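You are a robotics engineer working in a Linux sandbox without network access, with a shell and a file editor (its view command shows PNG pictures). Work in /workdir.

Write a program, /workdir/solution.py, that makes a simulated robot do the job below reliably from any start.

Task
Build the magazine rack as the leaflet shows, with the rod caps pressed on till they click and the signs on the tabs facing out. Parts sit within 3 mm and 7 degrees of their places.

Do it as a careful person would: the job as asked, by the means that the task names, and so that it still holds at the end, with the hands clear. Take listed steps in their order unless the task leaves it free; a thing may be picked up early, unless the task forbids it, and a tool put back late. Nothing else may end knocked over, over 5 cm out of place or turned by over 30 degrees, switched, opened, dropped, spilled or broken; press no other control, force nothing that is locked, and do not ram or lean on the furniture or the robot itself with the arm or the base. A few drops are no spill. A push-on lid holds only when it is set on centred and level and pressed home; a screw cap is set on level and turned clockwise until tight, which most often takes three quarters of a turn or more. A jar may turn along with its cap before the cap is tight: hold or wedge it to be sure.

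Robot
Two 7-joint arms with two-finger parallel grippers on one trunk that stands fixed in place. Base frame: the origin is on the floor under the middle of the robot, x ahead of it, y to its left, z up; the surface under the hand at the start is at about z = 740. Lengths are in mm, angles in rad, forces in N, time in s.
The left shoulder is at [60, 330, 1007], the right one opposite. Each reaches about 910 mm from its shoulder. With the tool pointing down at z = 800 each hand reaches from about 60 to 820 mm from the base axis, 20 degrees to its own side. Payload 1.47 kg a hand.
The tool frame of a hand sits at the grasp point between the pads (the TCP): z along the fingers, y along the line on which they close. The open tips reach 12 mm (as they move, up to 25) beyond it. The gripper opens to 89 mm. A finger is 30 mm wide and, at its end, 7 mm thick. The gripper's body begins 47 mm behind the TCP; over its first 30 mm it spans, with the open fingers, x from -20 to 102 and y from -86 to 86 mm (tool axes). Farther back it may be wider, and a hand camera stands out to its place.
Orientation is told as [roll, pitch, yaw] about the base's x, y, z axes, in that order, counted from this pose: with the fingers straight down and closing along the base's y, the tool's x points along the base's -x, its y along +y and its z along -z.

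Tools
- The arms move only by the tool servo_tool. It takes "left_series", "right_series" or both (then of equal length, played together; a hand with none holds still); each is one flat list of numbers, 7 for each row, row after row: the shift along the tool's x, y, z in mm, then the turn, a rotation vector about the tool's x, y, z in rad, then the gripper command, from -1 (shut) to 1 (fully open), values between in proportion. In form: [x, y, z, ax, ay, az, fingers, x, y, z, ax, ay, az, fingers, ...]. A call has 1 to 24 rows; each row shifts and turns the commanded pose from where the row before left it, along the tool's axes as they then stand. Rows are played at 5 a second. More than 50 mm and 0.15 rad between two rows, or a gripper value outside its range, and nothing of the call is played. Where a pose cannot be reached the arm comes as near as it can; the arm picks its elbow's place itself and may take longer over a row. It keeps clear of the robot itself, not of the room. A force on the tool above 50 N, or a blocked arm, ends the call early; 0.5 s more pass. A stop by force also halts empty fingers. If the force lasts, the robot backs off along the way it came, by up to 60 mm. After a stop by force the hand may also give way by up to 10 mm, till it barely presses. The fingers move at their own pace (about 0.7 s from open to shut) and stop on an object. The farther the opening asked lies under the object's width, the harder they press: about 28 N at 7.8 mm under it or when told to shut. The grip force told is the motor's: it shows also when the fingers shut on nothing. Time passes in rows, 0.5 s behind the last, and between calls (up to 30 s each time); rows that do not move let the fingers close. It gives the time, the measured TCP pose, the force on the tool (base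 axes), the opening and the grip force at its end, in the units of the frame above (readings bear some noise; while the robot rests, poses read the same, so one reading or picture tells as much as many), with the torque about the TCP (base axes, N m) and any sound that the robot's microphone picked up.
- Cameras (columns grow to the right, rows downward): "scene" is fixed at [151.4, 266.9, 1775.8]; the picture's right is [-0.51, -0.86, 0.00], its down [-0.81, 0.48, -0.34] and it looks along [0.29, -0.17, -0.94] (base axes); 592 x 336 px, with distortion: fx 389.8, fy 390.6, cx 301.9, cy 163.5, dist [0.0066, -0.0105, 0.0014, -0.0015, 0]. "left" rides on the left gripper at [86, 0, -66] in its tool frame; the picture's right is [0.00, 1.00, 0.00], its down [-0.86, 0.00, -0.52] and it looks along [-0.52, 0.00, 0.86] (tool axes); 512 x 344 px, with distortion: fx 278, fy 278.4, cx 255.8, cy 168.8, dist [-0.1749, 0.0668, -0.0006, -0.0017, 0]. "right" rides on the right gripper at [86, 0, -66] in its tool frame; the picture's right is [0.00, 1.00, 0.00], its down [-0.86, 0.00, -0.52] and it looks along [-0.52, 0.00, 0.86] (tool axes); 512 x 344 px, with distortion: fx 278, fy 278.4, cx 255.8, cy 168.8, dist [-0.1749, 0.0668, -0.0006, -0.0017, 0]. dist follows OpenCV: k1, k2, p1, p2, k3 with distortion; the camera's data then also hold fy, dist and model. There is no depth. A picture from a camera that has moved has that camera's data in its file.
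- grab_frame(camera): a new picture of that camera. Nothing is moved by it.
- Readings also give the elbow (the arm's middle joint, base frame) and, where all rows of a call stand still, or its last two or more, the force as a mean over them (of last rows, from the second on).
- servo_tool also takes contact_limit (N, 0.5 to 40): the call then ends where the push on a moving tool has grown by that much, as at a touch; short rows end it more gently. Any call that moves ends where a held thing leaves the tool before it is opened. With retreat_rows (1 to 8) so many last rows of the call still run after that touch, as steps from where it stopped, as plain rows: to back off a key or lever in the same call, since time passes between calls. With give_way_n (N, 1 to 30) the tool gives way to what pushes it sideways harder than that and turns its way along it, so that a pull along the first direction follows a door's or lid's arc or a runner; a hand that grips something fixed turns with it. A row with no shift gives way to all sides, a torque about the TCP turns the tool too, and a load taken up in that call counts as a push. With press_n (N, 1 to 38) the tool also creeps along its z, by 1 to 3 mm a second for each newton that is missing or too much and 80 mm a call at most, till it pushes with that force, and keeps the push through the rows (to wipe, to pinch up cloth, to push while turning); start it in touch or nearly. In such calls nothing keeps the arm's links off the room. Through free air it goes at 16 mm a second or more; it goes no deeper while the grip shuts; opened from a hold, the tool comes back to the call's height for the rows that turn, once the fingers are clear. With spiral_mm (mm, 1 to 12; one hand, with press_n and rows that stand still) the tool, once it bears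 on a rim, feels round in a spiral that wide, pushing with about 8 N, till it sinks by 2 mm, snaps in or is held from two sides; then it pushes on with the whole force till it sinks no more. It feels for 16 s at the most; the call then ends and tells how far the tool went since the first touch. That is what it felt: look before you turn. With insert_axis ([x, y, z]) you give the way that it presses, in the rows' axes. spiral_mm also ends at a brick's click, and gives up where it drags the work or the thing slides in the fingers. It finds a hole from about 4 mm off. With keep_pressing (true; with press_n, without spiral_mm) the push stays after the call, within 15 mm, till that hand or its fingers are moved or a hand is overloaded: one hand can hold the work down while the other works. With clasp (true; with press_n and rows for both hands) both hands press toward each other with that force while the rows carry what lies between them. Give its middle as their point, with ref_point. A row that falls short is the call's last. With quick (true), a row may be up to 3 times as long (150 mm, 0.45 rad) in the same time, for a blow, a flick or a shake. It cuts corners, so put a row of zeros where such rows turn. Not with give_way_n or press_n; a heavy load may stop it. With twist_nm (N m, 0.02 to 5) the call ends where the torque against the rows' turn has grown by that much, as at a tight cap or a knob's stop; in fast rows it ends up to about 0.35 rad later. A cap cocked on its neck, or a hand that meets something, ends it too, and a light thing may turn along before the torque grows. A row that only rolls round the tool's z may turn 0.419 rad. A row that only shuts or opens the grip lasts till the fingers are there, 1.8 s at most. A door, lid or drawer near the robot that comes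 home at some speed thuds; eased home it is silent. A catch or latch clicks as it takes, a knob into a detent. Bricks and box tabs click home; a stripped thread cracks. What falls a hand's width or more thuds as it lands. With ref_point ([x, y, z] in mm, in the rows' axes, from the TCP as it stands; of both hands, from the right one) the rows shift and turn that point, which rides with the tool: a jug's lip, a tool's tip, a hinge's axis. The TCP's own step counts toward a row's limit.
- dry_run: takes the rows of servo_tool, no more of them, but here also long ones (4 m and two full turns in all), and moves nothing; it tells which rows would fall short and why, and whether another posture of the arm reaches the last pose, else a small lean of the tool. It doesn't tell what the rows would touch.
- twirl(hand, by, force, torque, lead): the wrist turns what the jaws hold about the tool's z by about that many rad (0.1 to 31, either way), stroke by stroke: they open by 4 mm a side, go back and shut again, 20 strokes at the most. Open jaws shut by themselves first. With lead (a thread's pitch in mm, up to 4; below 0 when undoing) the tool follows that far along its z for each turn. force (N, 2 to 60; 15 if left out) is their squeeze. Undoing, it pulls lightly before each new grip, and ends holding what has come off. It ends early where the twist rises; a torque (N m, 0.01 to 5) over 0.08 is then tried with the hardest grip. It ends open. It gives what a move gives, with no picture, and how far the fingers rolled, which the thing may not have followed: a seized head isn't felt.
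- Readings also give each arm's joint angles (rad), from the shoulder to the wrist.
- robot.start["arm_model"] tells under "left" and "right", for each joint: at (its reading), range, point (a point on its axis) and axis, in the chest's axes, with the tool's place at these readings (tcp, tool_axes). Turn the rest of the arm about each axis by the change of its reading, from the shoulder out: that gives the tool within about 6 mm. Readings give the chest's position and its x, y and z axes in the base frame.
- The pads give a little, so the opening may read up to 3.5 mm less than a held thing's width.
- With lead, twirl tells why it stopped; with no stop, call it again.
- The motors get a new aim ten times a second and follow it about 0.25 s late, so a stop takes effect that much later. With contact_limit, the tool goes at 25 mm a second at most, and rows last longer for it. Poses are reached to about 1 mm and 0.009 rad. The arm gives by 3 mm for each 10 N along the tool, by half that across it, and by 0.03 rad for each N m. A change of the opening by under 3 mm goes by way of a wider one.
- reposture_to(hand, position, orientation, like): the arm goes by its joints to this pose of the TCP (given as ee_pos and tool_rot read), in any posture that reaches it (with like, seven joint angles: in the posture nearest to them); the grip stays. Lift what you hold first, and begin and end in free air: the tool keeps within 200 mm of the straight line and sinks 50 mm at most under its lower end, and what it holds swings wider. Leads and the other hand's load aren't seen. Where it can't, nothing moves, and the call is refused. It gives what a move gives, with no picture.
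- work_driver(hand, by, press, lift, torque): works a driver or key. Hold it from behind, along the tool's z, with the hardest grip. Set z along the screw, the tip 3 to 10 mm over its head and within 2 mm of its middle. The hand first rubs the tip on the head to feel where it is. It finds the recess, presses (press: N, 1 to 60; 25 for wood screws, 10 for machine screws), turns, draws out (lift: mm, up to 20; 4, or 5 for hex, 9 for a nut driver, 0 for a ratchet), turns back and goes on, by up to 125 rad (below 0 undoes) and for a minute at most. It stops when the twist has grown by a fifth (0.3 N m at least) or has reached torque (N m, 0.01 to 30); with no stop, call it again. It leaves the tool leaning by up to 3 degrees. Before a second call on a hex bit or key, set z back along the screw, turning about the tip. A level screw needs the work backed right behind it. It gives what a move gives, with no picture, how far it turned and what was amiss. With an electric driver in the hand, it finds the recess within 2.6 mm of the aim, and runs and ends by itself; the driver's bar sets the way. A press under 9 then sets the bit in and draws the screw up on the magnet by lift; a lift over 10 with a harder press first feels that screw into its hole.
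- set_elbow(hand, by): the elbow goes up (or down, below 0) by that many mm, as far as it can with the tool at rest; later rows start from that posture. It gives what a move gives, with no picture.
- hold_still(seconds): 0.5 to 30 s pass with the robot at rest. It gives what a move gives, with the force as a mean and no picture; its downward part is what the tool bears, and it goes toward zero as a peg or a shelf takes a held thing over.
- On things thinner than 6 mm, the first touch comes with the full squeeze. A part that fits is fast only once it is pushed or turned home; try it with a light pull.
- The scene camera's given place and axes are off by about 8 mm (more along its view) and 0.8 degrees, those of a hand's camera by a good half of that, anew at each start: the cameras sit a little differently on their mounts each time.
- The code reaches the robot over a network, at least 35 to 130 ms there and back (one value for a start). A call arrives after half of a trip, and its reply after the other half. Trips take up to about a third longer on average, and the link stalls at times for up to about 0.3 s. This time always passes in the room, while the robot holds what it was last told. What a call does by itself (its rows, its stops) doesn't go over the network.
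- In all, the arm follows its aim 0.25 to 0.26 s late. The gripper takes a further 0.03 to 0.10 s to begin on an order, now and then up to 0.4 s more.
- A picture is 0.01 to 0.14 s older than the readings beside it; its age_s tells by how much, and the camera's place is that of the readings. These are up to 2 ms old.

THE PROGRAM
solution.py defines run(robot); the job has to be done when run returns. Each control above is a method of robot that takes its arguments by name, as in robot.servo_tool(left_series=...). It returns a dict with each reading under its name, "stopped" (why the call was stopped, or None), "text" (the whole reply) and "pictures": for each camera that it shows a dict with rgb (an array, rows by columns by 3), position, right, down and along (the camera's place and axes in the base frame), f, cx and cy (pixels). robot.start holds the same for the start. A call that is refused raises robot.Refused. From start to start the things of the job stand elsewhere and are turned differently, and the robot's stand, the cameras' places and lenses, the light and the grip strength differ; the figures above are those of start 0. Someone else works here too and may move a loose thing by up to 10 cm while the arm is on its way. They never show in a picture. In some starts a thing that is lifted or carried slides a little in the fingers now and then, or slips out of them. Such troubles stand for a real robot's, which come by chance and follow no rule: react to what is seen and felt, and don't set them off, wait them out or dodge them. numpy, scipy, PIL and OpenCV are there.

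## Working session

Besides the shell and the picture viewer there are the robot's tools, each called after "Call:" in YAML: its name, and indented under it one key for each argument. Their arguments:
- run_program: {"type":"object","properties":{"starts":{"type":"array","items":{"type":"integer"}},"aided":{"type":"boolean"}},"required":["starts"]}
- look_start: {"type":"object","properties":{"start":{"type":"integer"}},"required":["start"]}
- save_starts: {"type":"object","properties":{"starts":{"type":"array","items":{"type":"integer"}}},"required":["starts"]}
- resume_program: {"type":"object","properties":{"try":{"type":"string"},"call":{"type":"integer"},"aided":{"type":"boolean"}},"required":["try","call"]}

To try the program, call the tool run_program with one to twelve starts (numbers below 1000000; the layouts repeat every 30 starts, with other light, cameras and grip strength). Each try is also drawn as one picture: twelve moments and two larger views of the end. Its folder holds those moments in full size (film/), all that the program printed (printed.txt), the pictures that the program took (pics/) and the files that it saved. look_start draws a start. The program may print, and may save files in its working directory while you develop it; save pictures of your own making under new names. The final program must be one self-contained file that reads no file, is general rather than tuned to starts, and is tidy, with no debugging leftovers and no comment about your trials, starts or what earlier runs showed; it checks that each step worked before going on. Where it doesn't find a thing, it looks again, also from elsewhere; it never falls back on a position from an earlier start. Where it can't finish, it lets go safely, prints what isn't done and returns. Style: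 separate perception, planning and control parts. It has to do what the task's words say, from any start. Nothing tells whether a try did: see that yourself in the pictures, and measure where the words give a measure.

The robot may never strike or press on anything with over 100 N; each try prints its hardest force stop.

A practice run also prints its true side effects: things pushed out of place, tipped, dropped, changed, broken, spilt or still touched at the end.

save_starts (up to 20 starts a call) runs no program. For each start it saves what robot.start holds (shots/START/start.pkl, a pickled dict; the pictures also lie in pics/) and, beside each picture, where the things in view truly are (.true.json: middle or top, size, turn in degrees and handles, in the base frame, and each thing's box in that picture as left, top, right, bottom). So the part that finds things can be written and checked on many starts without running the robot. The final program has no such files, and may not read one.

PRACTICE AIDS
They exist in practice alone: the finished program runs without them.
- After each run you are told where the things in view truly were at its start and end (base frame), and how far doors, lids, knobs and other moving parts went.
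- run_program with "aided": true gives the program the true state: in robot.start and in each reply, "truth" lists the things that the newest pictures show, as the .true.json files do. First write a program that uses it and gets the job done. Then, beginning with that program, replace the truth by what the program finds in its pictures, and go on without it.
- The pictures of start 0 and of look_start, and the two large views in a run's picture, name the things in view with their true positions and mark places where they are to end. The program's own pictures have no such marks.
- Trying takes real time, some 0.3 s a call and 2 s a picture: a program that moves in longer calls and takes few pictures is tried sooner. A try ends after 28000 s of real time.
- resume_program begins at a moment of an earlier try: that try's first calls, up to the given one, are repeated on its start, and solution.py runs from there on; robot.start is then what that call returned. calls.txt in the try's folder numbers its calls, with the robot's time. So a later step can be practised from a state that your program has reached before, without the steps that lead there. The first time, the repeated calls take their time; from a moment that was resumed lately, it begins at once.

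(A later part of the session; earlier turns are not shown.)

View /tmp/m0.png

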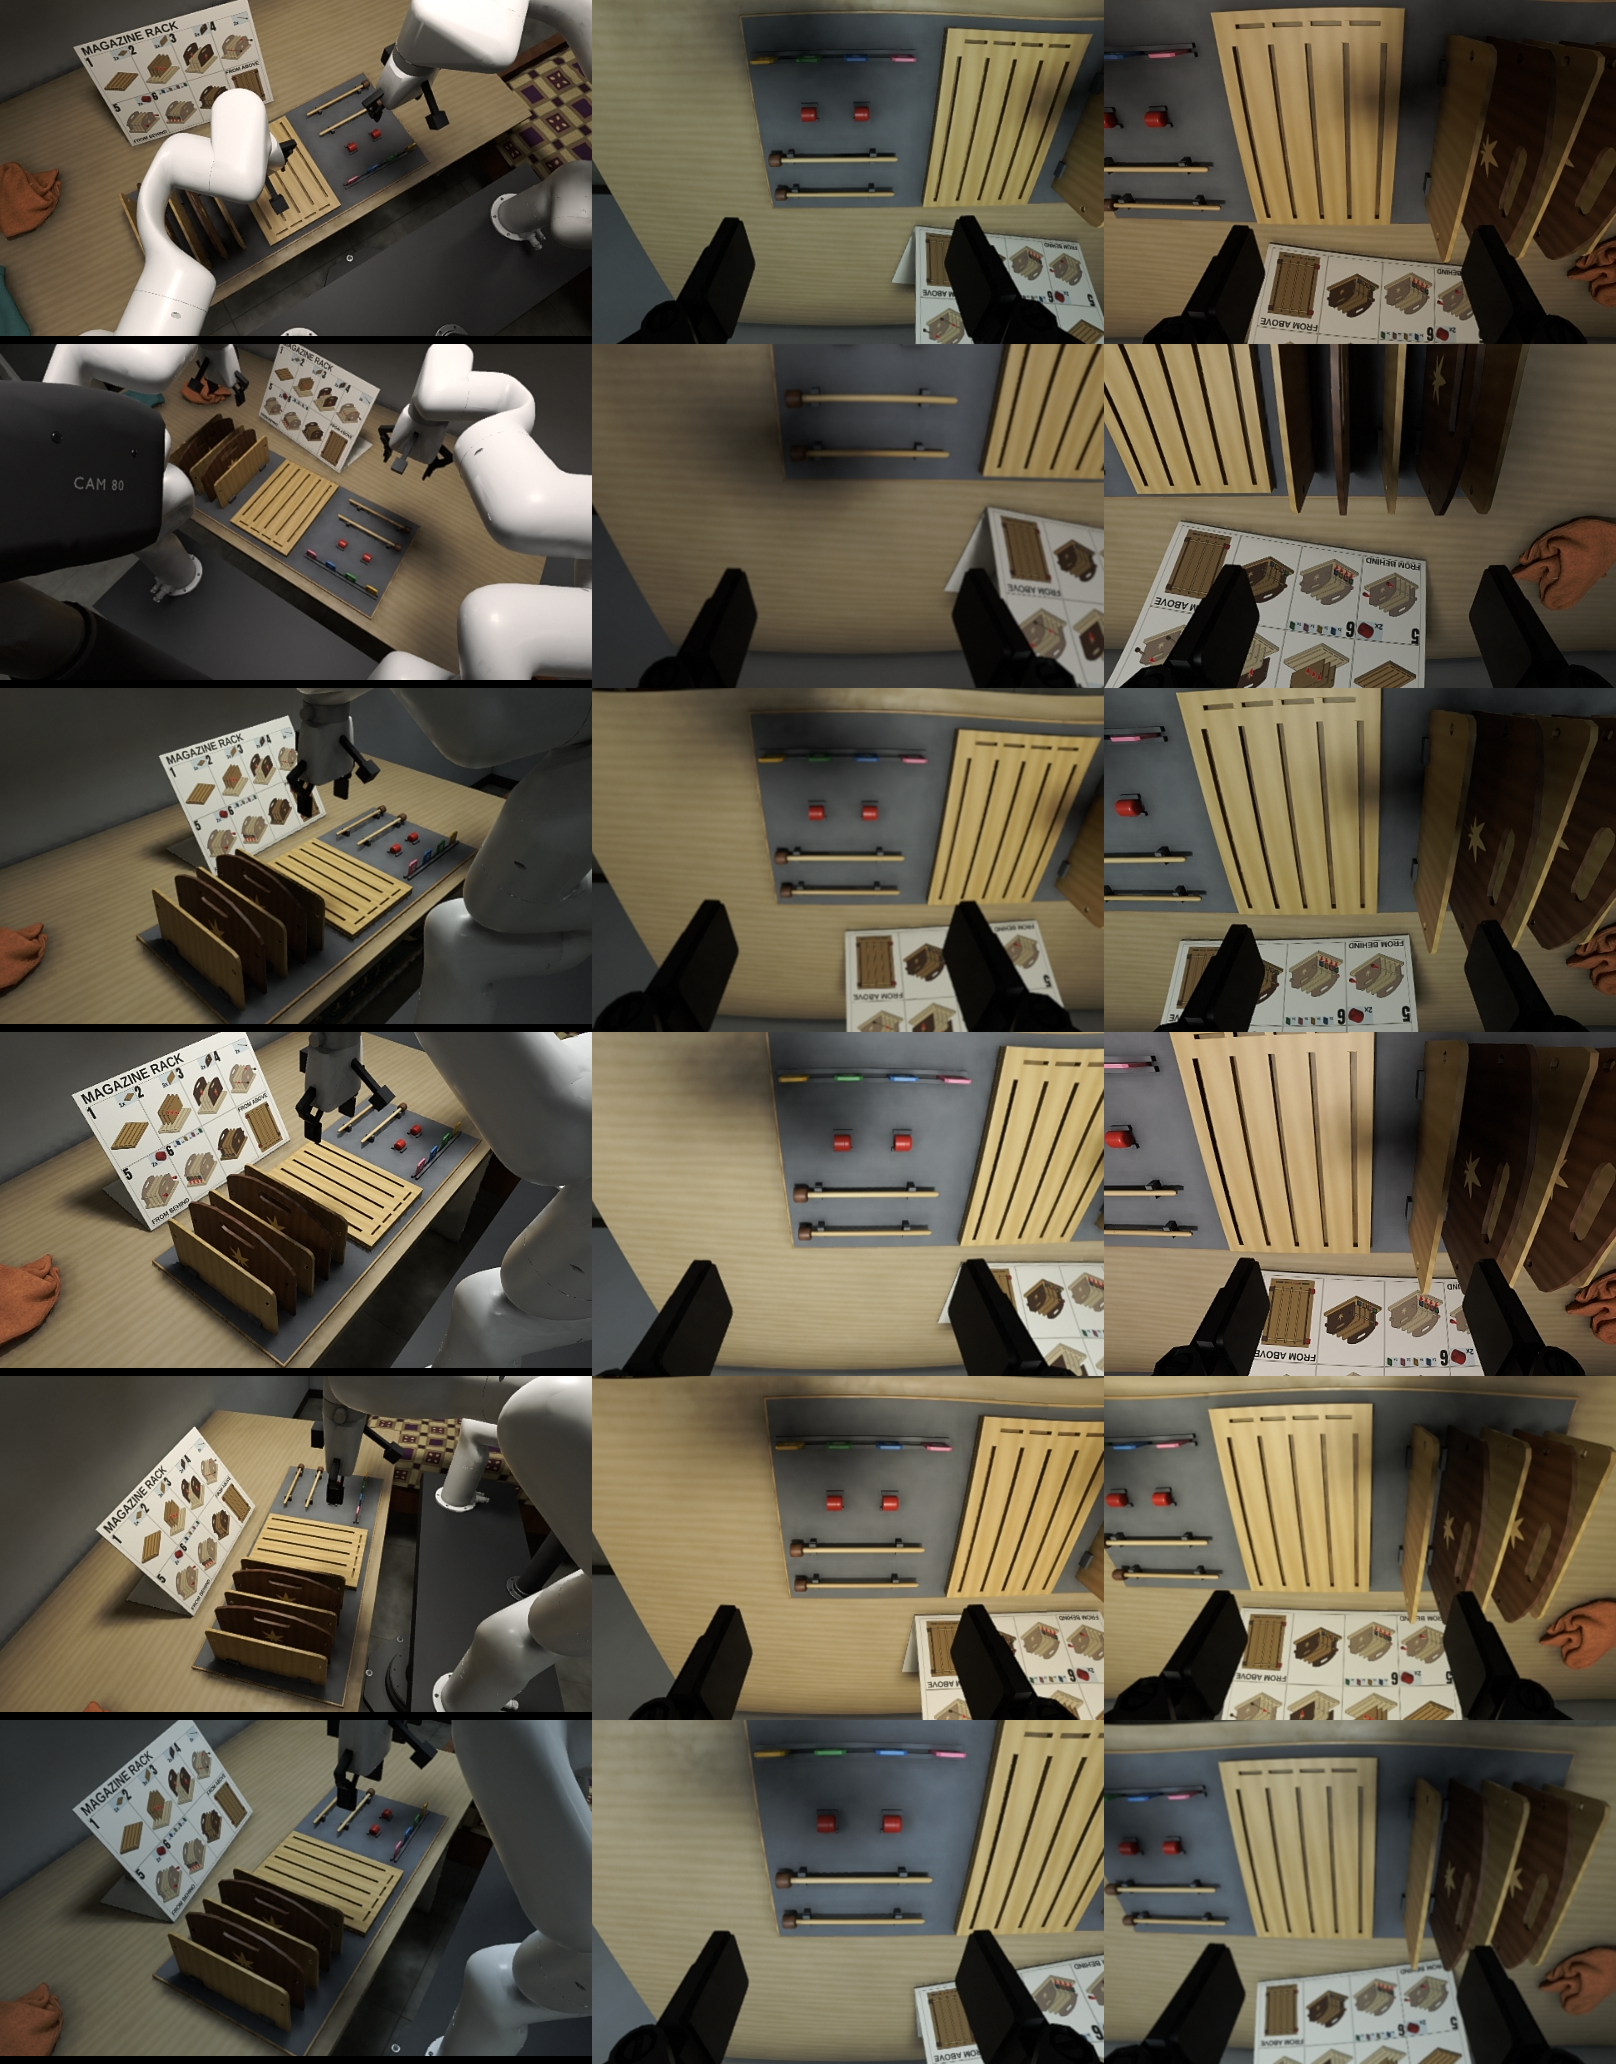

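```bash
cd /workdir; mkdir -p dev; cat > dev/lib0.py <<'E'
import numpy as np, cv2, pickle, time
from scipy.spatial.transform import Rotation as Rot
R0=np.diag([-1.,1.,-1.])
def rpy(r=0,p=0,y=0): return Rot.from_euler('xyz',[r,p,y]).as_matrix()@R0
def deg(r=0,p=0,y=0): return rpy(*np.radians([r,p,y]))
class Bot:
    def __init__(s,robot):
        s.r=robot; s.last=robot.start; s.grip={'left':1.,'right':1.}
        s.cmd={h:s.pose(h) for h in ('left','right')}
    def pose(s,h): return np.array(s.last[h+'_ee_pos'],float),rpy(*s.last[h+'_tool_rot'])
    def rows(s,h,p,R,g,step=45,astep=0.14):
        p0,Ra=s.cmd[h]
        rv=Rot.from_matrix(Ra.T@R).as_rotvec()
        n=max(1,int(np.ceil(max(np.linalg.norm(p-p0)/step,np.linalg.norm(rv)/astep))))
        out=[];Rc=Ra
        for i in range(n):
            out.append([*(Rc.T@(p-p0)/n),*(rv/n),g]); Rc=Rc@Rot.from_rotvec(rv/n).as_matrix()
        return out
    def move(s,h,p,R=None,g=None,step=45,astep=0.14,hold=0,**kw):
        p=np.array(p,float); R=s.cmd[h][1] if R is None else R
        if g is not None: s.grip[h]=g
        rows=s.rows(h,p,R,s.grip[h],step,astep)+[[0]*6+[s.grip[h]]]*hold
        for i in range(0,len(rows),24):
            s.last=s.r.servo_tool(**{h+'_series':[float(v) for r in rows[i:i+24] for v in r]},**kw)
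            if s.last['stopped']: break
        s.cmd[h]=(p,R)
        q,Q=s.pose(h); e=Rot.from_matrix(Q@R.T).as_rotvec()
        print(h,'t',s.last['time_s'],'to',p.round(1),'err',(q-p).round(1),e.round(3),'F',s.last[h+'_wrist_force'],'T',s.last[h+'_torque'],'gap',s.last[h+'_finger_gap'],s.last['stopped'])
        if s.last['stopped'] or np.linalg.norm(q-p)>8:
            print(s.last['text'][:600]); s.cmd[h]=(q,Q)
        return s.last
    def snap(s,c,name):
        r=s.r.grab_frame(camera=c); p=r['pictures'][c]
        pickle.dump(p,open(name+'.pkl','wb')); return p
    def cam_to(s,h,c,R,**kw):
        return s.move(h,np.array(c)-R@np.array([86,0,-66.]),R,**kw)
def truth(rep,name): return [t for t in rep['truth'] if t['name']==name]
E
cat > dev/ex1.py <<'E'
def run(robot):
    b=Bot(robot)
    print(robot.start.keys())
    b.move('right',[400,-300,1050])
    print(b.last['text']); print(b.last.keys(), b.last['pictures'].keys())
    R=deg(0,-39,0)
    b.move('left',[430,110,1050])
    b.cam_to('left',[420,110,1030],R); b.snap('left','all')
    i=0
    for z,x in ((985,575),(875,540)):
        for y in ((265,160,55,-50) if z>900 else (-50,55,160,265)):
            if z<900 and y>200: 
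                b.cam_to('left',[x,y-40,z+10],R)
            else: b.cam_to('left',[x,y,z],R)
            b.snap('left',f'l{i}'); i+=1
E
cat dev/lib0.py dev/ex1.py > solution.py
```

```text
(no output)
```

Call:
run_program:
  starts: [25]

```text
start 25: the program ran to its end; ended at 17 s after 20 calls; force stops 0; side effects: none; picture: runs/004_start25/film.png
truly, at the start (base frame, mm): end board middle [415.0, 417.0, 829.0], turned -90.0 degrees; divider middle [415.0, 465.0, 811.0], turned -90.0 degrees; divider middle [415.0, 369.0, 811.0], turned -90.0 degrees; divider middle [415.0, 273.0, 811.0], turned -90.0 degrees; end board middle [415.0, 321.0, 829.0], turned -90.0 degrees; tie rod middle [466.0, -155.0, 767.0], turned 0.0 degrees; tie rod middle [536.0, -155.0, 767.0], turned 0.0 degrees; season tab middle [305.0, -181.0, 769.0], turned -90.0 degrees; season tab middle [305.0, -55.0, 769.0], turned -90.0 degrees; season tab middle [305.0, -244.0, 769.0], turned -90.0 degrees; season tab middle [305.0, -118.0, 769.0], turned -90.0 degrees; rod cap middle [390.0, -109.0, 760.0], turned -90.0 degrees; rod cap middle [390.0, -189.0, 760.0], turned -90.0 degrees; rack base middle [415.0, 110.0, 759.0], turned -90.0 degrees; rack project board middle [415.0, 110.0, 754.0], turned -90.0 degrees; rack leaflet middle [760.0, 110.0, 873.0], turned -90.0 degrees
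truly, at the end (base frame, mm): end board middle [415.0, 417.0, 829.0], turned -90.0 degrees; divider middle [415.0, 465.0, 811.0], turned -90.0 degrees; divider middle [415.0, 369.0, 811.0], turned -90.0 degrees; divider middle [415.0, 273.0, 811.0], turned -90.0 degrees; end board middle [415.0, 321.0, 829.0], turned -90.0 degrees; tie rod middle [466.0, -155.0, 767.0], turned 0.0 degrees; tie rod middle [536.0, -155.0, 767.0], turned 0.0 degrees; season tab middle [305.0, -181.0, 769.0], turned -90.0 degrees; season tab middle [305.0, -55.0, 769.0], turned -90.0 degrees; season tab middle [305.0, -244.0, 769.0], turned -90.0 degrees; season tab middle [305.0, -118.0, 769.0], turned -90.0 degrees; rod cap middle [390.0, -109.0, 760.0], turned -90.0 degrees; rod cap middle [390.0, -189.0, 760.0], turned -90.0 degrees; rack leaflet middle [760.0, 110.0, 873.0], turned -90.0 degrees; rack base middle [415.0, 110.0, 759.0], turned -90.0 degrees; rack project board middle [415.0, 110.0, 754.0], turned -90.0 degrees
l_rot: [0.0, 0.0, 0.002]
left_wrist_force: [0.2, -0.4, 0.1]
left_torque: [-0.02, 0.0, 0.01]
left_finger_gap: 88.7
left_finger_force: 0.0
left_joint angles: [1.342, -0.414, -0.944, 2.128, -0.347, 1.285, -2.599]
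left_elbow: [80.7, 427.3, 1287.8]
right_ee_pos: [399.1, -299.0, 1052.4]
right_tool_rot: [0.004, -0.002, 0.002]
right_wrist_force: [-0.9, -0.4, -0.4]
right_torque: [0.0, -0.04, 0.0]
right_finger_gap: 88.9
right_finger_force: 0.1
right_joint angles: [1.192, -0.759, -0.775, 2.215, -0.503, 1.525, -2.546]
right_elbow: [26.7, -507.8, 1243.7]
right joints allow a turn about the tool's z of: [6.283, -1.396]
chest position: [-0.3, 0.0, 1006.9]
chest axes: [[1.0, 0.0, 0.0001], [0.0, 1.0, -0.0001], [-0.0001, 0.0001, 1.0]]
dict_keys(['stopped', 'text', 'time_s', 'left_ee_pos', 'left_tool_rot', 'left_wrist_force', 'left_torque', 'left_finger_gap', 'left_finger_force', 'left_joint angles', 'left_elbow', 'right_ee_pos', 'right_tool_rot', 'right_wrist_force', 'right_torque', 'right_finger_gap', 'right_finger_force', 'right_joint angles', 'right_elbow', "right joints allow a turn about the tool's z of", 'chest position', 'chest axes', 'pictures']) dict_keys([])
left t 2.4 to [ 430.  110. 1050.] err [2.8 1.5 1.3] [ 0.004 -0.002  0.   ] F [0.2, -1.0, 0.1] T [-0.01, 0.04, 0.0] gap 88.7 None
left t 3.9 to [ 528.4  110.  1032.8] err [ 1.  -0.1  1.3] [-0.002  0.006  0.003] F [0.2, 0.7, -0.4] T [0.03, -0.03, 0.01] gap 88.7 None
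left t 6.4 to [683.4 265.  987.8] err [-2.8 -3.3 -0.4] [-0.002  0.004  0.003] F [-1.0, 0.3, -0.2] T [-0.04, -0.01, -0.06] gap 88.7 None
left t 7.7 to [683.4 160.  987.8] err [ 0.  -1.7 -0.6] [-0.     0.004  0.006] F [0.5, 1.2, -1.3] T [-0.01, 0.0, -0.06] gap 88.7 None
left t 8.9 to [683.4  55.  987.8] err [-1.4  0.3  3.5] [0.002 0.002 0.001] F [-0.8, -0.6, 0.1] T [-0.03, 0.03, -0.08] gap 88.7 None
left t 10.2 to [683.4 -50.  987.8] err [1.6 0.6 1.2] [0.002 0.002 0.001] F [0.4, -0.1, 0.0] T [-0.06, 0.03, 0.0] gap 88.7 None
left t 12.2 to [648.4 -50.  877.8] err [ 1.1 -0.9 -1.8] [ 0.     0.002 -0.003] F [0.1, -0.2, 0.0] T [0.01, 0.0, -0.02] gap 88.7 None
left t 13.6 to [648.4  55.  877.8] err [-1.7  0.4  0.2] [ 0.     0.002 -0.002] F [-0.2, -0.2, -0.2] T [-0.01, 0.0, -0.01] gap 88.7 None
left t 15.6 to [648.4 160.  877.8] err [-0.6  0.1  1.3] [ 0.     0.002 -0.003] F [-1.0, -0.2, -0.1] T [-0.01, -0.01, 0.0] gap 88.7 None
left t 16.7 to [648.4 225.  887.8] err [-1.9 -2.2 -1.3] [ 0.     0.002 -0.005] F [0.1, 0.0, -1.2] T [0.01, 0.01, 0.04] gap 88.7 None
```

```bash
cd /workdir; ls runs/004_start25 runs/004_start25/pics; head -c 1500 runs/004_start25/printed.txt; cat > dev/mont.py <<'E'
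import sys,pickle,numpy as np,cv2
# mont.py out cols scale rot files...
out,cols,sc,rot=sys.argv[1],int(sys.argv[2]),float(sys.argv[3]),int(sys.argv[4])
ims=[]
for f in sys.argv[5:]:
    im=pickle.load(open(f,'rb'))['rgb'][...,::-1] if f.endswith('.pkl') else cv2.imread(f)
    if rot: im=im[::-1,::-1]
    im=cv2.resize(np.ascontiguousarray(im),None,fx=sc,fy=sc,interpolation=cv2.INTER_CUBIC if sc>1 else cv2.INTER_AREA)
    cv2.putText(im,f.split('/')[-1][:-4],(4,14),0,0.5,(0,255,255),1)
    ims.append(im)
h=max(i.shape[0] for i in ims);w=max(i.shape[1] for i in ims)
W=np.zeros((h*((len(ims)+cols-1)//cols),w*cols,3),np.uint8)
for k,i in enumerate(ims): W[k//cols*h:k//cols*h+i.shape[0],k%cols*w:k%cols*w+i.shape[1]]=i
cv2.imwrite(out,W)
E
D=$(dirname $(find runs/004_start25 -name all.pkl)); python3 dev/mont.py /tmp/a.png 1 3 1 $D/all.pkl;  python3 dev/mont.py /tmp/b.png 2 1.8 1 $D/l[0-3].pkl; python3 dev/mont.py /tmp/c.png 2 1.8 1 $D/l[4-7].pkl
```

```text
runs/004_start25:
all.pkl
calls.txt
film
film.png
l0.pkl
l1.pkl
l2.pkl
l3.pkl
l4.pkl
l5.pkl
l6.pkl
l7.pkl
pics
printed.txt
solution.py

runs/004_start25/pics:
000_left.json
000_left.png
000_right.json
000_right.png
000_scene.json
000_scene.png
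004_left.json
004_left.png
007_left.json
007_left.png
009_left.json
009_left.png
011_left.json
011_left.png
013_left.json
013_left.png
016_left.json
016_left.png
018_left.json
018_left.png
020_left.json
020_left.png
022_left.json
022_left.png
dict_keys(['stopped', 'text', 'time_s', 'left_ee_pos', 'left_tool_rot', 'left_wrist_force', 'left_torque', 'left_finger_gap', 'left_finger_force', 'left_joint angles', 'left_elbow', 'right_ee_pos', 'right_tool_rot', 'right_wrist_force', 'right_torque', 'right_finger_gap', 'right_finger_force', 'right_joint angles', 'right_elbow', 'chest position', 'chest axes', 'pictures', 'arm_model'])
right t 1.2 to [ 400. -300. 1050.] err [-0.9  1.   2.4] [ 0.004 -0.002  0.002] F [-0.9, -0.4, -0.4] T [0.0, -0.04, 0.0] gap 88.9 None
time_s: 1.2
left_ee_pos: [458.8, 230.5, 1013.6]
left_tool_rot: [0.0, 0.0, 0.002]
left_wrist_force: [0.2, -0.4, 0.1]
left_torque: [-0.02, 0.0, 0.01]
left_finger_gap: 88.7
left_finger_force: 0.0
left_joint angles: [1.342, -0.414, -0.944, 2.128, -0.347, 1.285, -2.599]
left_elbow: [80.7, 427.3, 1287.8]
right_ee_pos: [399.1, -299.0, 1052.4]
right_tool_rot: [0.004, -0.002, 0.002]
right_wrist_force: [-0.9, -0.4, -0.4]
right_torque: [0.0, -0.04, 0.0]
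right_finger_gap: 88.9
right_finger_force: 0.1
right_joint angles: [1.192, -0.759, -0.775, 2.215, -0.503, 1.525, -2.546]
right_elbow: [26.7, -507.8, 1243.7]
right joints allow a turn about the tool's z of: [6.283, -1.396]
chest position: [-0.3, 0.0, 1006.9]
chest axes: [[1.0, 0.0, 0.0001], [0.0, 1.0, -0.0001], [-0.0001, 0.0001, 1.0]]
dict_keys(['stopped', 'text', 'time_s', 'left_ee_pos', 'left_tool_rot', 'left_wrist_force', 'left_torque', 'left_finger_gap', 'left_finger_force', 'left_joint angles', 'left_elbow', 'right_ee_p
```

View /tmp/a.png

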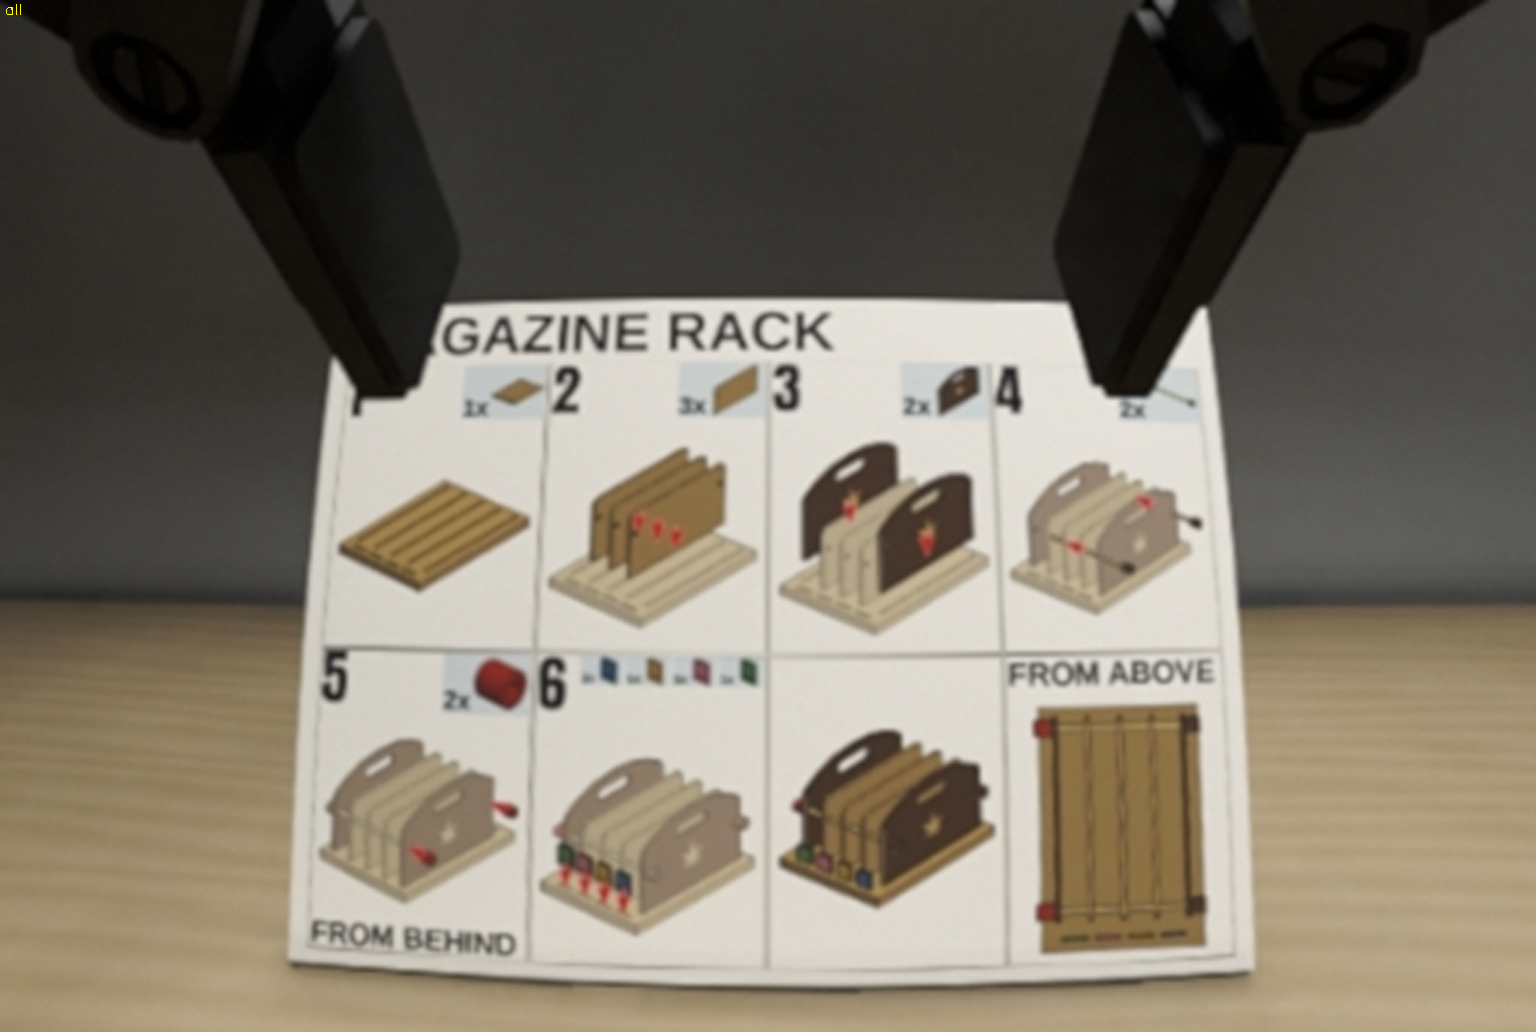

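View /tmp/b.png

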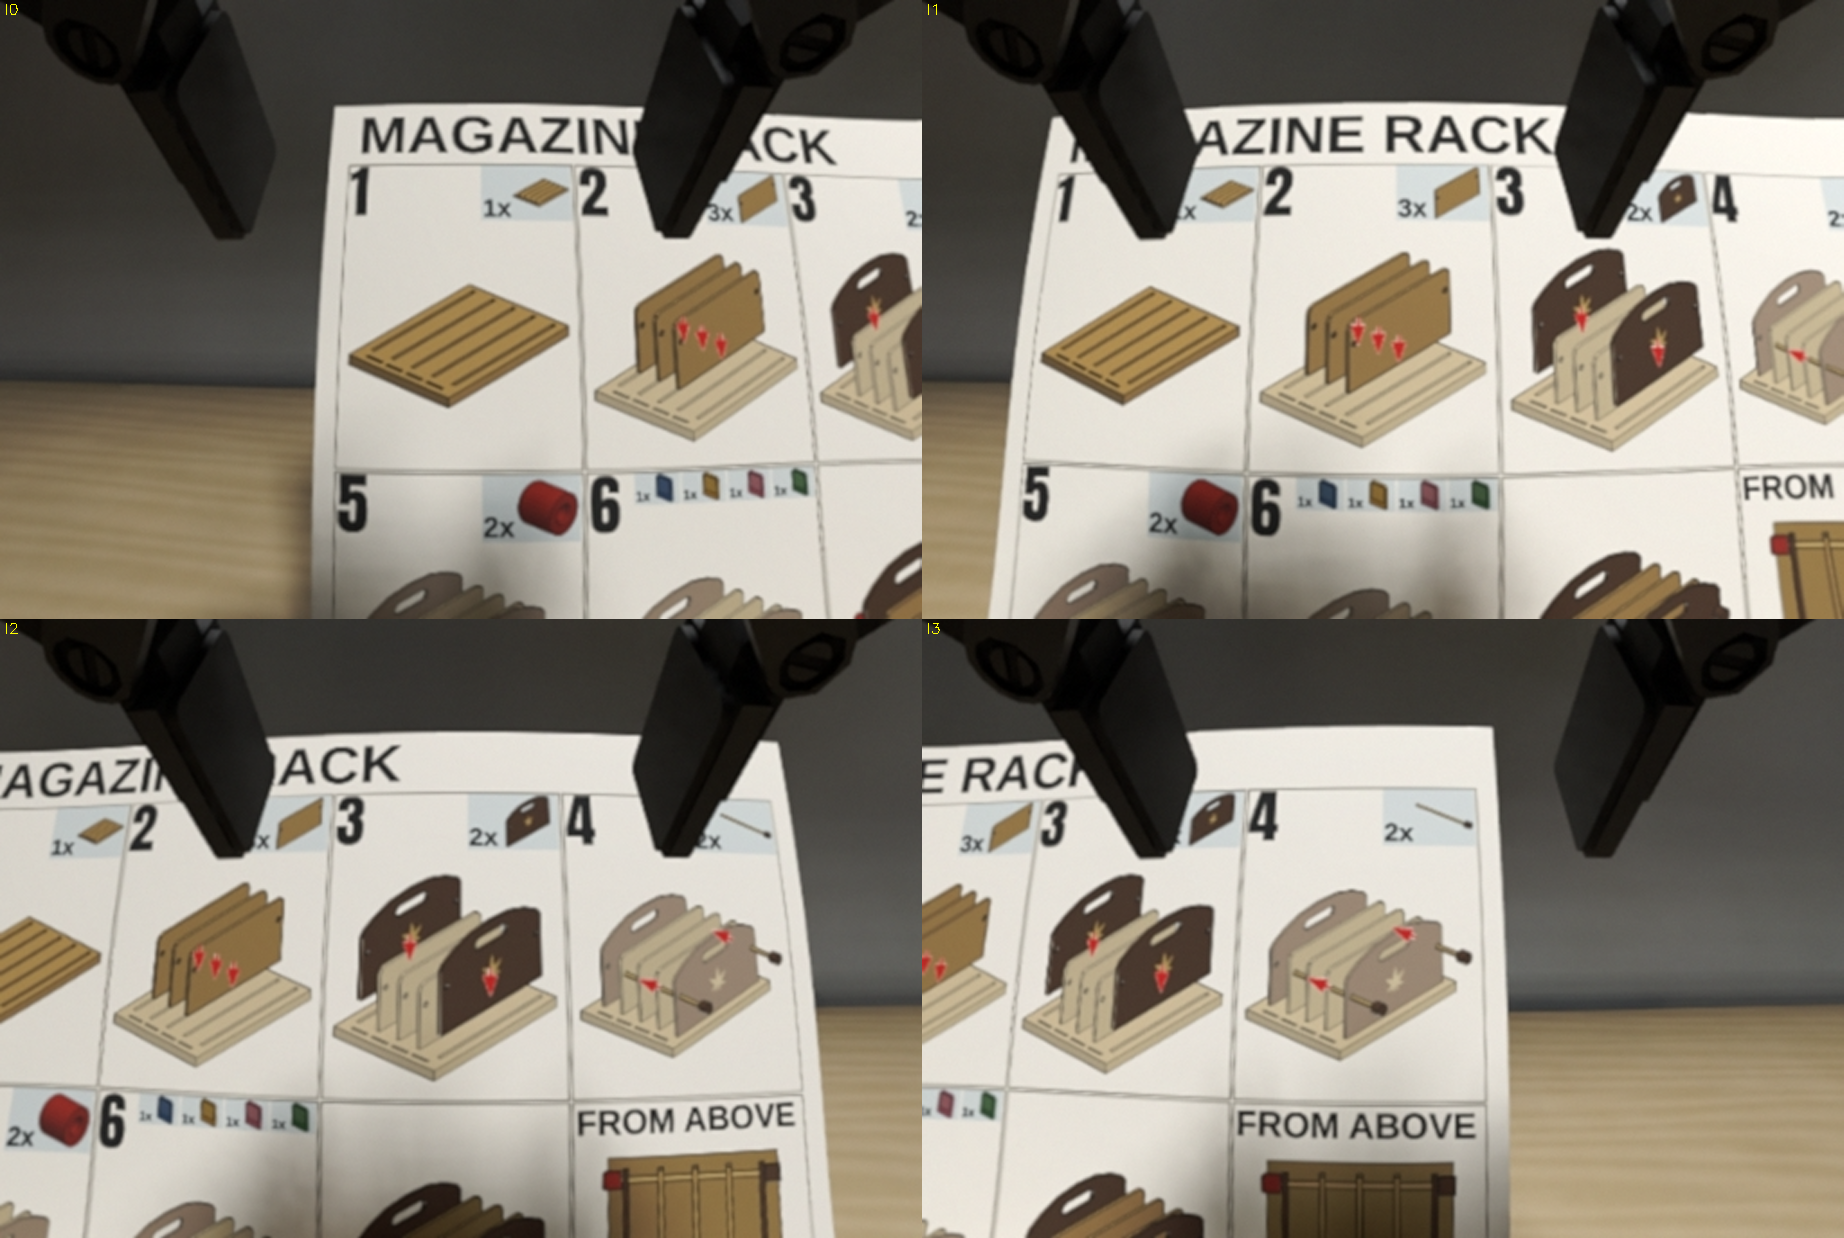

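View /tmp/c.png

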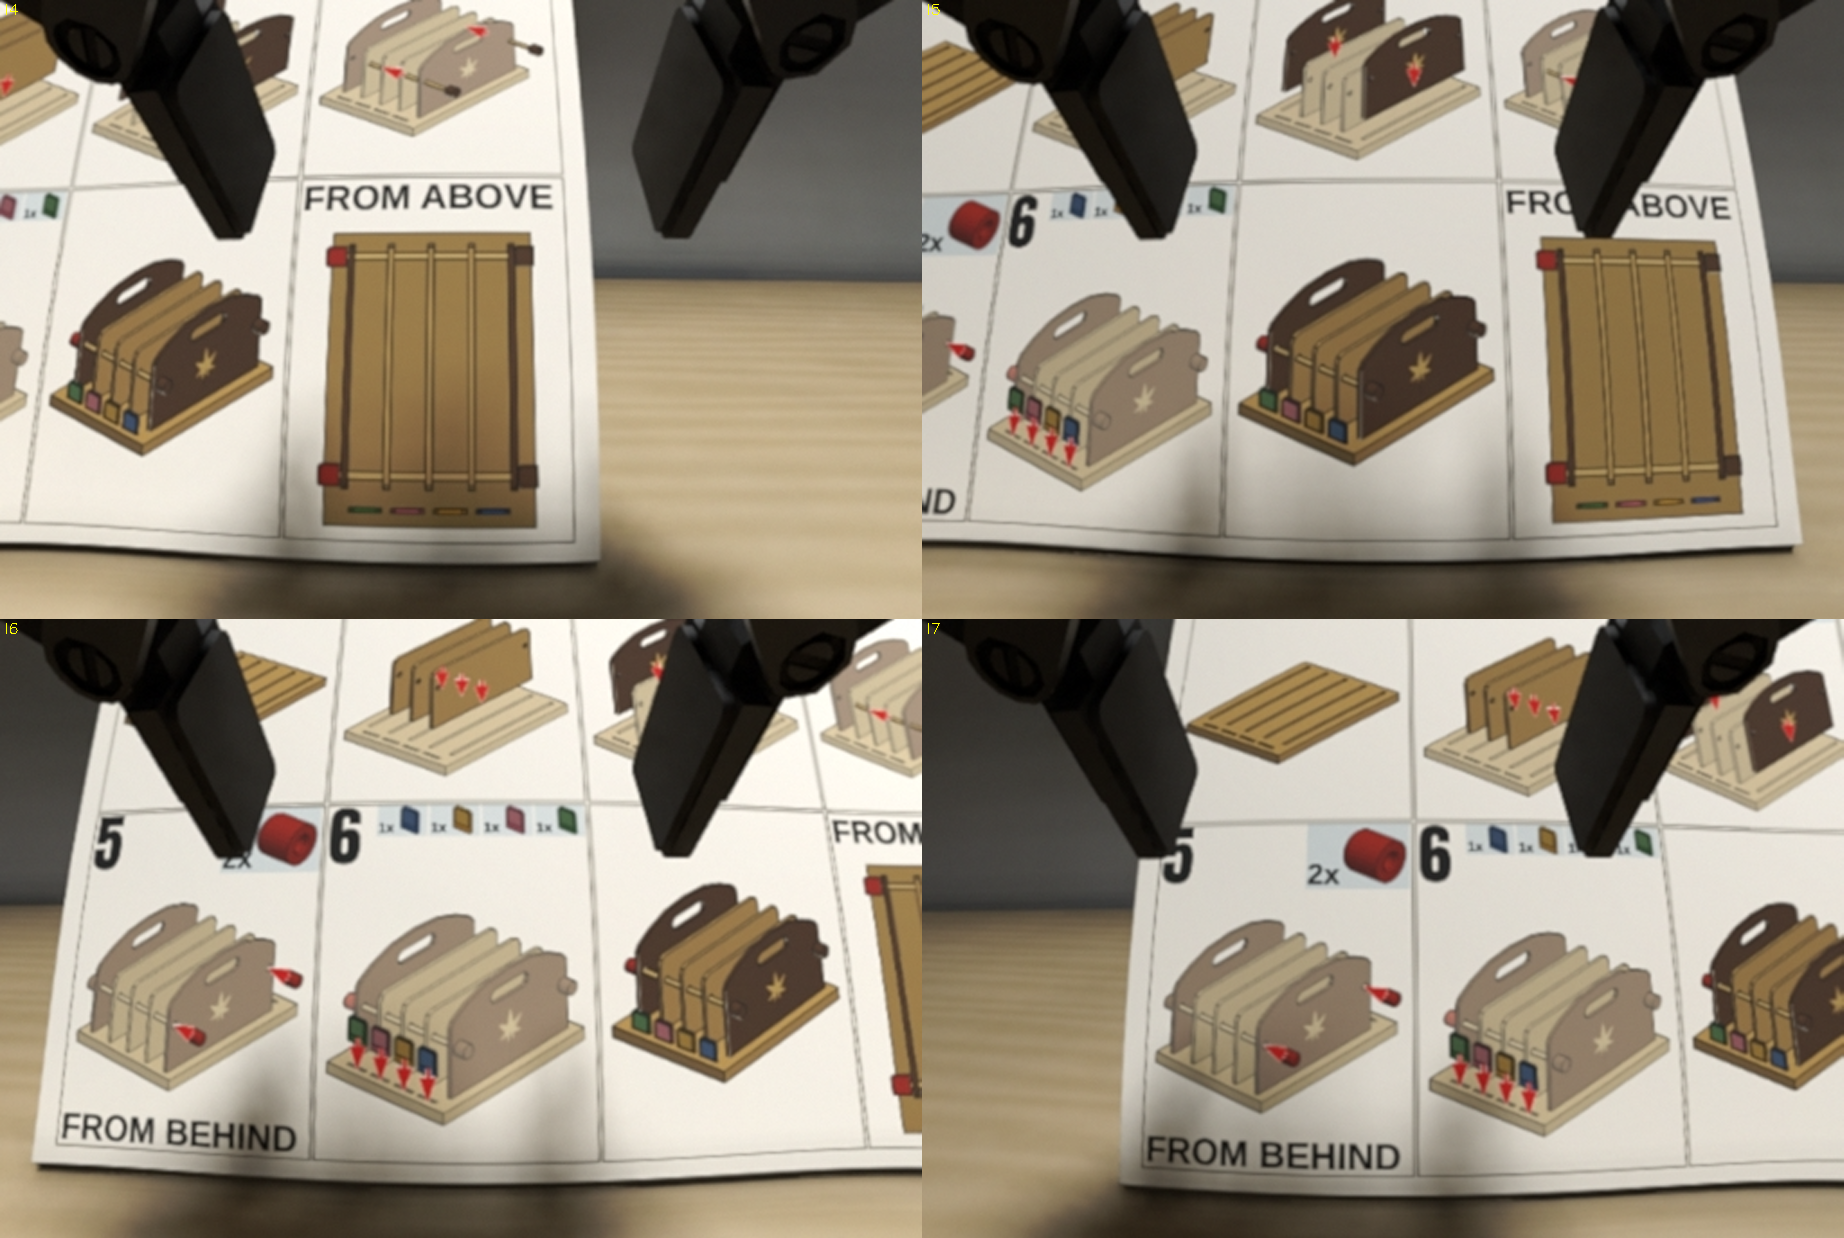

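```bash
cd /workdir; cat > dev/ex2.py <<'E'
def run(robot):
    b=Bot(robot)
    T=robot.start['truth']
    B=np.array([t for t in T if t['name']=='rack project board'][0]['centre'],float); B[2]=0
    for t in T: print(t)
    def look(h,target,dist,pitch,yaw,name):
        # pitch: camera axis below horizontal
        R=deg(0,0,yaw)@R0@deg(0,pitch-59,0)
        a=R@np.array([-0.5168,0,0.8561])
        b.cam_to(h,B+target-a*dist,R,hold=2); b.snap(h,name)
    b.move('left',B+[0,300,1080])
    b.move('right',B+[-50,-260,1000])
    look('right',[-110,-260,770],190,45,0,'tabs_front')
    look('right',[-110,-260,770],190,90,0,'tabs_top')
    look('right',[-25,-260,760],170,75,0,'caps_top')
    look('right',[85,-265,760],230,75,0,'rods_top')
    look('right',[-25,-260,760],200,50,70,'caps_fromright')
    look('right',[85,-330,760],200,50,70,'rods_fromright')
    b.move('right',B+[-50,-260,1000],deg())
    look('right',[-25,-220,760],200,55,-60,'caps_fromleft')
    b.move('right',B+[-50,-260,1000],deg())
    look('right',[0,160,830],300,35,80,'boards_fromright')
    b.move('right',B+[-50,-300,1050],deg())
    look('left',[0,260,830],330,50,0,'boards_front')
    look('left',[0,260,830],300,85,0,'boards_top')
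    look('left',[0,355,830],300,35,-80,'boards_fromleft')
    b.move('left',B+[0,300,1080],deg())
    look('left',[0,0,769],300,88,0,'base_top')
    look('left',[-120,0,769],170,70,0,'base_front')
    look('left',[300,0,820],270,30,0,'leaf')
E
cat dev/lib0.py dev/ex2.py > solution.py
```

```text
(no output)
```

Call:
run_program:
  starts: [2,3]
  aided: true

```text
start 2: the program ran to its end; ended at 47 s after 34 calls; force stops 0; side effects: none; picture: runs/005_start2/film.png
truly, at the start (base frame, mm): end board middle [465.0, 417.0, 829.0], turned -90.0 degrees; divider middle [465.0, 465.0, 811.0], turned -90.0 degrees; divider middle [465.0, 369.0, 811.0], turned -90.0 degrees; divider middle [465.0, 273.0, 811.0], turned -90.0 degrees; end board middle [465.0, 321.0, 829.0], turned -90.0 degrees; tie rod middle [516.0, -155.0, 767.0], turned 0.0 degrees; tie rod middle [586.0, -155.0, 767.0], turned 0.0 degrees; season tab middle [355.0, -181.0, 769.0], turned -90.0 degrees; season tab middle [355.0, -55.0, 769.0], turned -90.0 degrees; season tab middle [355.0, -244.0, 769.0], turned -90.0 degrees; season tab middle [355.0, -118.0, 769.0], turned -90.0 degrees; rod cap middle [440.0, -109.0, 760.0], turned -90.0 degrees; rod cap middle [440.0, -189.0, 760.0], turned -90.0 degrees; rack base middle [465.0, 110.0, 759.0], turned -90.0 degrees; rack project board middle [465.0, 110.0, 754.0], turned -90.0 degrees; rack leaflet middle [792.0, 68.0, 873.0], turned -87.0 degrees
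truly, at the end (base frame, mm): end board middle [466.0, 413.0, 829.0], turned -90.0 degrees; divider middle [466.0, 466.0, 811.0], turned -90.0 degrees; divider middle [465.0, 370.0, 811.0], turned -90.0 degrees; divider middle [465.0, 274.0, 811.0], turned -90.0 degrees; end board middle [465.0, 322.0, 829.0], turned -90.0 degrees; tie rod middle [516.0, -154.0, 767.0], turned 0.0 degrees; tie rod middle [586.0, -154.0, 767.0], turned 0.0 degrees; season tab middle [355.0, -180.0, 769.0], turned -90.0 degrees; season tab middle [355.0, -54.0, 769.0], turned -90.0 degrees; season tab middle [355.0, -243.0, 769.0], turned -90.0 degrees; season tab middle [355.0, -117.0, 769.0], turned -90.0 degrees; rod cap middle [440.0, -108.0, 760.0], turned -92.0 degrees; rod cap middle [440.0, -188.0, 760.0], turned -94.0 degrees; rack leaflet middle [792.0, 68.0, 873.0], turned -87.0 degrees; rack base middle [465.0, 111.0, 759.0], turned -90.0 degrees; rack project board middle [465.0, 111.0, 754.0], turned -90.0 degrees
.3] err [1.6 0.2 3.8] [-0.001  0.004  0.   ] F [0.7, -0.7, -0.1] T [0.02, 0.03, 0.01] gap 88.8 None
right t 30.1 to [ 415. -190. 1050.] err [ 1.4 -0.2  3.2] [0.002 0.001 0.004] F [-0.3, 0.9, -0.2] T [0.01, -0.01, -0.01] gap 88.8 None
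left t 31.7 to [ 347.6  370.  1030.6] err [-1.2 -2.6  1. ] [0.004 0.    0.003] F [-0.3, 0.4, -0.1] T [-0.04, -0.01, -0.01] gap 88.7 None
left t 34.1 to [ 486.6  370.  1031.8] err [0.4 0.8 0.1] [-0.003 -0.002  0.003] F [0.3, -0.5, -0.7] T [0.01, 0.02, -0.03] gap 88.7 None
left t 36.9 to [440.6 603.6 976.3] err [  25.7 -126.4   31.4] [0.33  0.394 0.705] F [0.2, 0.1, 0.1] T [0.01, -0.07, 0.0] gap 88.7 None
time_s: 36.9
left_ee_pos: [466.3, 477.2, 1007.7]
left_tool_rot: [-0.161, 0.059, -0.646]
left_wrist_force: [0.2, 0.1, 0.1]
left_torque: [0.01, -0.07, 0.0]
left_finger_gap: 88.7
left_finger_force: 0.0
left_joint angles: [2.096, -1.827, -0.585, 1.749, -1.461, 2.635, -3.06]
left_elbow: [230.8, 571.3, 975.4]
left hand out of reach, approached as far as the arm can: row 6 (row 6: joint 7 at its end (1 is at the shoulder); short by 10.0 mm and 0.07 rad)
right_ee_pos: [416.5, -189.8, 1053.1]
right_tool_rot: [0.0, 0.001, 0.005]
right_wrist_force: [-0.7, 0.4, -0.3]
right_torque: [0.01, -0.02, 0.02]
righ
left t 38.6 to [ 465.  410. 1080.] err [-0.7 -0.3 -1.8] [ 0.     0.    -0.002] F [0.6, 0.1, -0.4] T [0.01, 0.03, 0.03] gap 88.7 None
left t 42.0 to [497.1 110.  969.4] err [-1.9  1.2  0.2] [ 0.002 -0.     0.003] F [-0.2, 1.1, -0.1] T [-0.05, -0.01, 0.0] gap 88.7 None
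left t 44.4 to [358.4 110.  847.4] err [61.5 -2.5 61.1] [ 0.005  0.11  -0.008] F [-0.9, -0.3, -0.1] T [0.03, -0.02, 0.01] gap 88.7 stopped in row 5 (left hand): the arm was blocked (forearm on something outside); the commanded pose is now the measured one
time_s: 44.4
left_ee_pos: [419.9, 107.5, 908.5]
left_tool_rot: [0.005, 0.302, -0.007]
left_wrist_force: [-0.9, -0.3, -0.1]
left_torque: [0.03, -0.02, 0.01]
left_finger_gap: 88.7
left_finger_force: 0.0
left_joint angles: [2.51, -1.618, -1.182, 1.925, -1.154, 2.021, -1.717]
left_elbow: [325.7, 466.3, 1012.9]
right_ee_pos: [416.5, -190.0, 1053.2]
right_tool_rot: [0.0, 0.001, 0.005]
right_wrist_force: [-0.7, -0.8, 0.1]
right_torque: [-0.01, 0.0, -0.02]
right_finger_gap: 88.8
right_finger_force: 0.1
right_joint angles: [-0.899, 1.349, 2.257, 2.004, -1.021, 2.058, -1.822]
right_elbow: [264.5, -521.3
left t 46.7 to [638.1 110.  938.5] err [-0.3  1.2  0.1] [ 0.002  0.003 -0.004] F [1.2, -0.1, 0.8] T [0.0, -0.01, 0.01] gap 88.7 None

start 3: the program ran to its end; ended at 45 s after 34 calls; force stops 0; side effects: none; picture: runs/005_start3/film.png
truly, at the start (base frame, mm): end board middle [465.0, 367.0, 829.0], turned -90.0 degrees; divider middle [465.0, 415.0, 811.0], turned -90.0 degrees; divider middle [465.0, 319.0, 811.0], turned -90.0 degrees; divider middle [465.0, 223.0, 811.0], turned -90.0 degrees; end board middle [465.0, 271.0, 829.0], turned -90.0 degrees; tie rod middle [516.0, -205.0, 767.0], turned 0.0 degrees; tie rod middle [586.0, -205.0, 767.0], turned 0.0 degrees; season tab middle [355.0, -231.0, 769.0], turned -90.0 degrees; season tab middle [355.0, -105.0, 769.0], turned -90.0 degrees; season tab middle [355.0, -294.0, 769.0], turned -90.0 degrees; season tab middle [355.0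, -168.0, 769.0], turned -90.0 degrees; rod cap middle [440.0, -159.0, 760.0], turned -90.0 degrees; rod cap middle [440.0, -239.0, 760.0], turned -90.0 degrees; rack base middle [465.0, 60.0, 759.0], turned -90.0 degrees; rack project board middle [465.0, 60.0, 754.0], turned -90.0 degrees; rack leaflet middle [784.0, 187.0, 873.0], turned -93.0 degrees
truly, at the end (base frame, mm): end board middle [465.0, 372.0, 829.0], turned -90.0 degrees; divider middle [465.0, 416.0, 811.0], turned -90.0 degrees; divider middle [465.0, 320.0, 811.0], turned -90.0 degrees; divider middle [465.0, 224.0, 811.0], turned -90.0 degrees; end board middle [465.0, 272.0, 829.0], turned -90.0 degrees; tie rod middle [515.0, -204.0, 767.0], turned 0.0 degrees; tie rod middle [585.0, -204.0, 767.0], turned 0.0 degrees; season tab middle [355.0, -230.0, 769.0], turned -90.0 degrees; season tab middle [355.0, -104.0, 769.0], turned -90.0 degrees; season tab middle [355.0, -293.0, 769.0], turned -90.0 degrees; season tab middle [355.0, -167.0, 769.0], turned -90.0 degrees; rod cap middle [440.0, -158.0, 760.0], turned -90.0 degrees; rod cap middle [440.0, -238.0, 760.0], turned -91.0 degrees; rack leaflet middle [784.0, 187.0, 873.0], turned -93.0 degrees; rack base middle [465.0, 61.0, 759.0], turned -90.0 degrees; rack project board middle [465.0, 61.0, 754.0], turned -90.0 degrees
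 [0.  0.3 0. ] [-0.002  0.    -0.001] F [-0.1, -0.1, -0.3] T [0.02, 0.01, 0.01] gap 88.9 None
right t 28.4 to [ 415. -240. 1050.] err [-0.9  0.1  0.6] [ 0.002  0.004 -0.005] F [-0.8, 1.0, 0.3] T [-0.03, 0.02, 0.01] gap 88.9 None
left t 30.0 to [ 347.6  320.  1030.6] err [-0.3  0.5  0.1] [0.005 0.002 0.004] F [0.2, -0.3, 0.3] T [0.03, 0.05, -0.03] gap 88.7 None
left t 33.2 to [ 486.6  320.  1031.8] err [ 0.2  0.5 -0.5] [-0.     0.002  0.002] F [-1.0, 0.9, 0.5] T [0.01, 0.03, -0.03] gap 88.7 None
left t 35.4 to [440.6 553.6 976.3] err [  21.9 -107.6   24.9] [0.278 0.332 0.602] F [-0.4, 0.5, 0.5] T [-0.02, 0.02, 0.02] gap 88.7 None
time_s: 35.4
left_ee_pos: [462.5, 446.0, 1001.2]
left_tool_rot: [-0.159, -0.021, -0.749]
left_wrist_force: [-0.4, 0.5, 0.5]
left_torque: [-0.02, 0.02, 0.02]
left_finger_gap: 88.7
left_finger_force: 0.0
left_joint angles: [2.171, -1.93, -0.499, 1.854, -1.466, 2.653, -3.067]
left_elbow: [240.0, 556.1, 945.3]
left hand out of reach, approached as far as the arm can: row 7 (row 7: the arm would meet the robot's body; short by 11.0 mm and 0.07 rad)
right_ee_pos: [414.5, -240.6, 1050.3]
right_tool_rot: [0.0, 0.002, -0.002]
right_wrist_force: [1.4, -0.2, -0.4]
right_torque: [0.0, 0.01, 0.02]
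right_fi
left t 37.5 to [ 465.  360. 1080.] err [-0.8 -1.   0.6] [-0.     0.007  0.004] F [0.9, -0.5, 0.5] T [-0.03, -0.01, -0.02] gap 88.7 None
left t 40.2 to [497.1  60.  969.4] err [-1.6  0.6  0.2] [-0.003  0.004 -0.001] F [-0.9, -0.1, -0.1] T [-0.01, 0.02, -0.01] gap 88.7 None
left t 42.6 to [358.4  60.  847.4] err [60.1 -3.8 61.8] [ 0.012  0.12  -0.012] F [0.1, 0.0, -0.2] T [-0.01, 0.04, -0.01] gap 88.7 stopped in row 5 (left hand): the arm was blocked (forearm on something outside); the commanded pose is now the measured one
time_s: 42.6
left_ee_pos: [418.5, 56.2, 909.2]
left_tool_rot: [0.012, 0.312, -0.009]
left_wrist_force: [0.1, 0.0, -0.2]
left_torque: [-0.01, 0.04, -0.01]
left_finger_gap: 88.7
left_finger_force: 0.2
left_joint angles: [2.663, -1.592, -1.199, 1.819, -1.166, 2.0, -1.672]
left_elbow: [340.7, 422.3, 1018.8]
right_ee_pos: [414.3, -240.2, 1050.3]
right_tool_rot: [0.0, 0.002, 0.0]
right_wrist_force: [-0.3, -0.5, -0.4]
right_torque: [-0.01, -0.02, 0.01]
right_finger_gap: 88.9
right_finger_force: 0.1
right_joint angles: [2.082, -1.372, -0.859, 2.061, -0.997, 2.063, -1.916]
right_elbow: [231.3, -556.8, 
left t 45.0 to [638.1  60.  938.5] err [-0.6  0.1 -0.2] [0.    0.001 0.   ] F [-0.4, -1.1, -0.3] T [0.0, -0.02, -0.01] gap 88.7 None
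```

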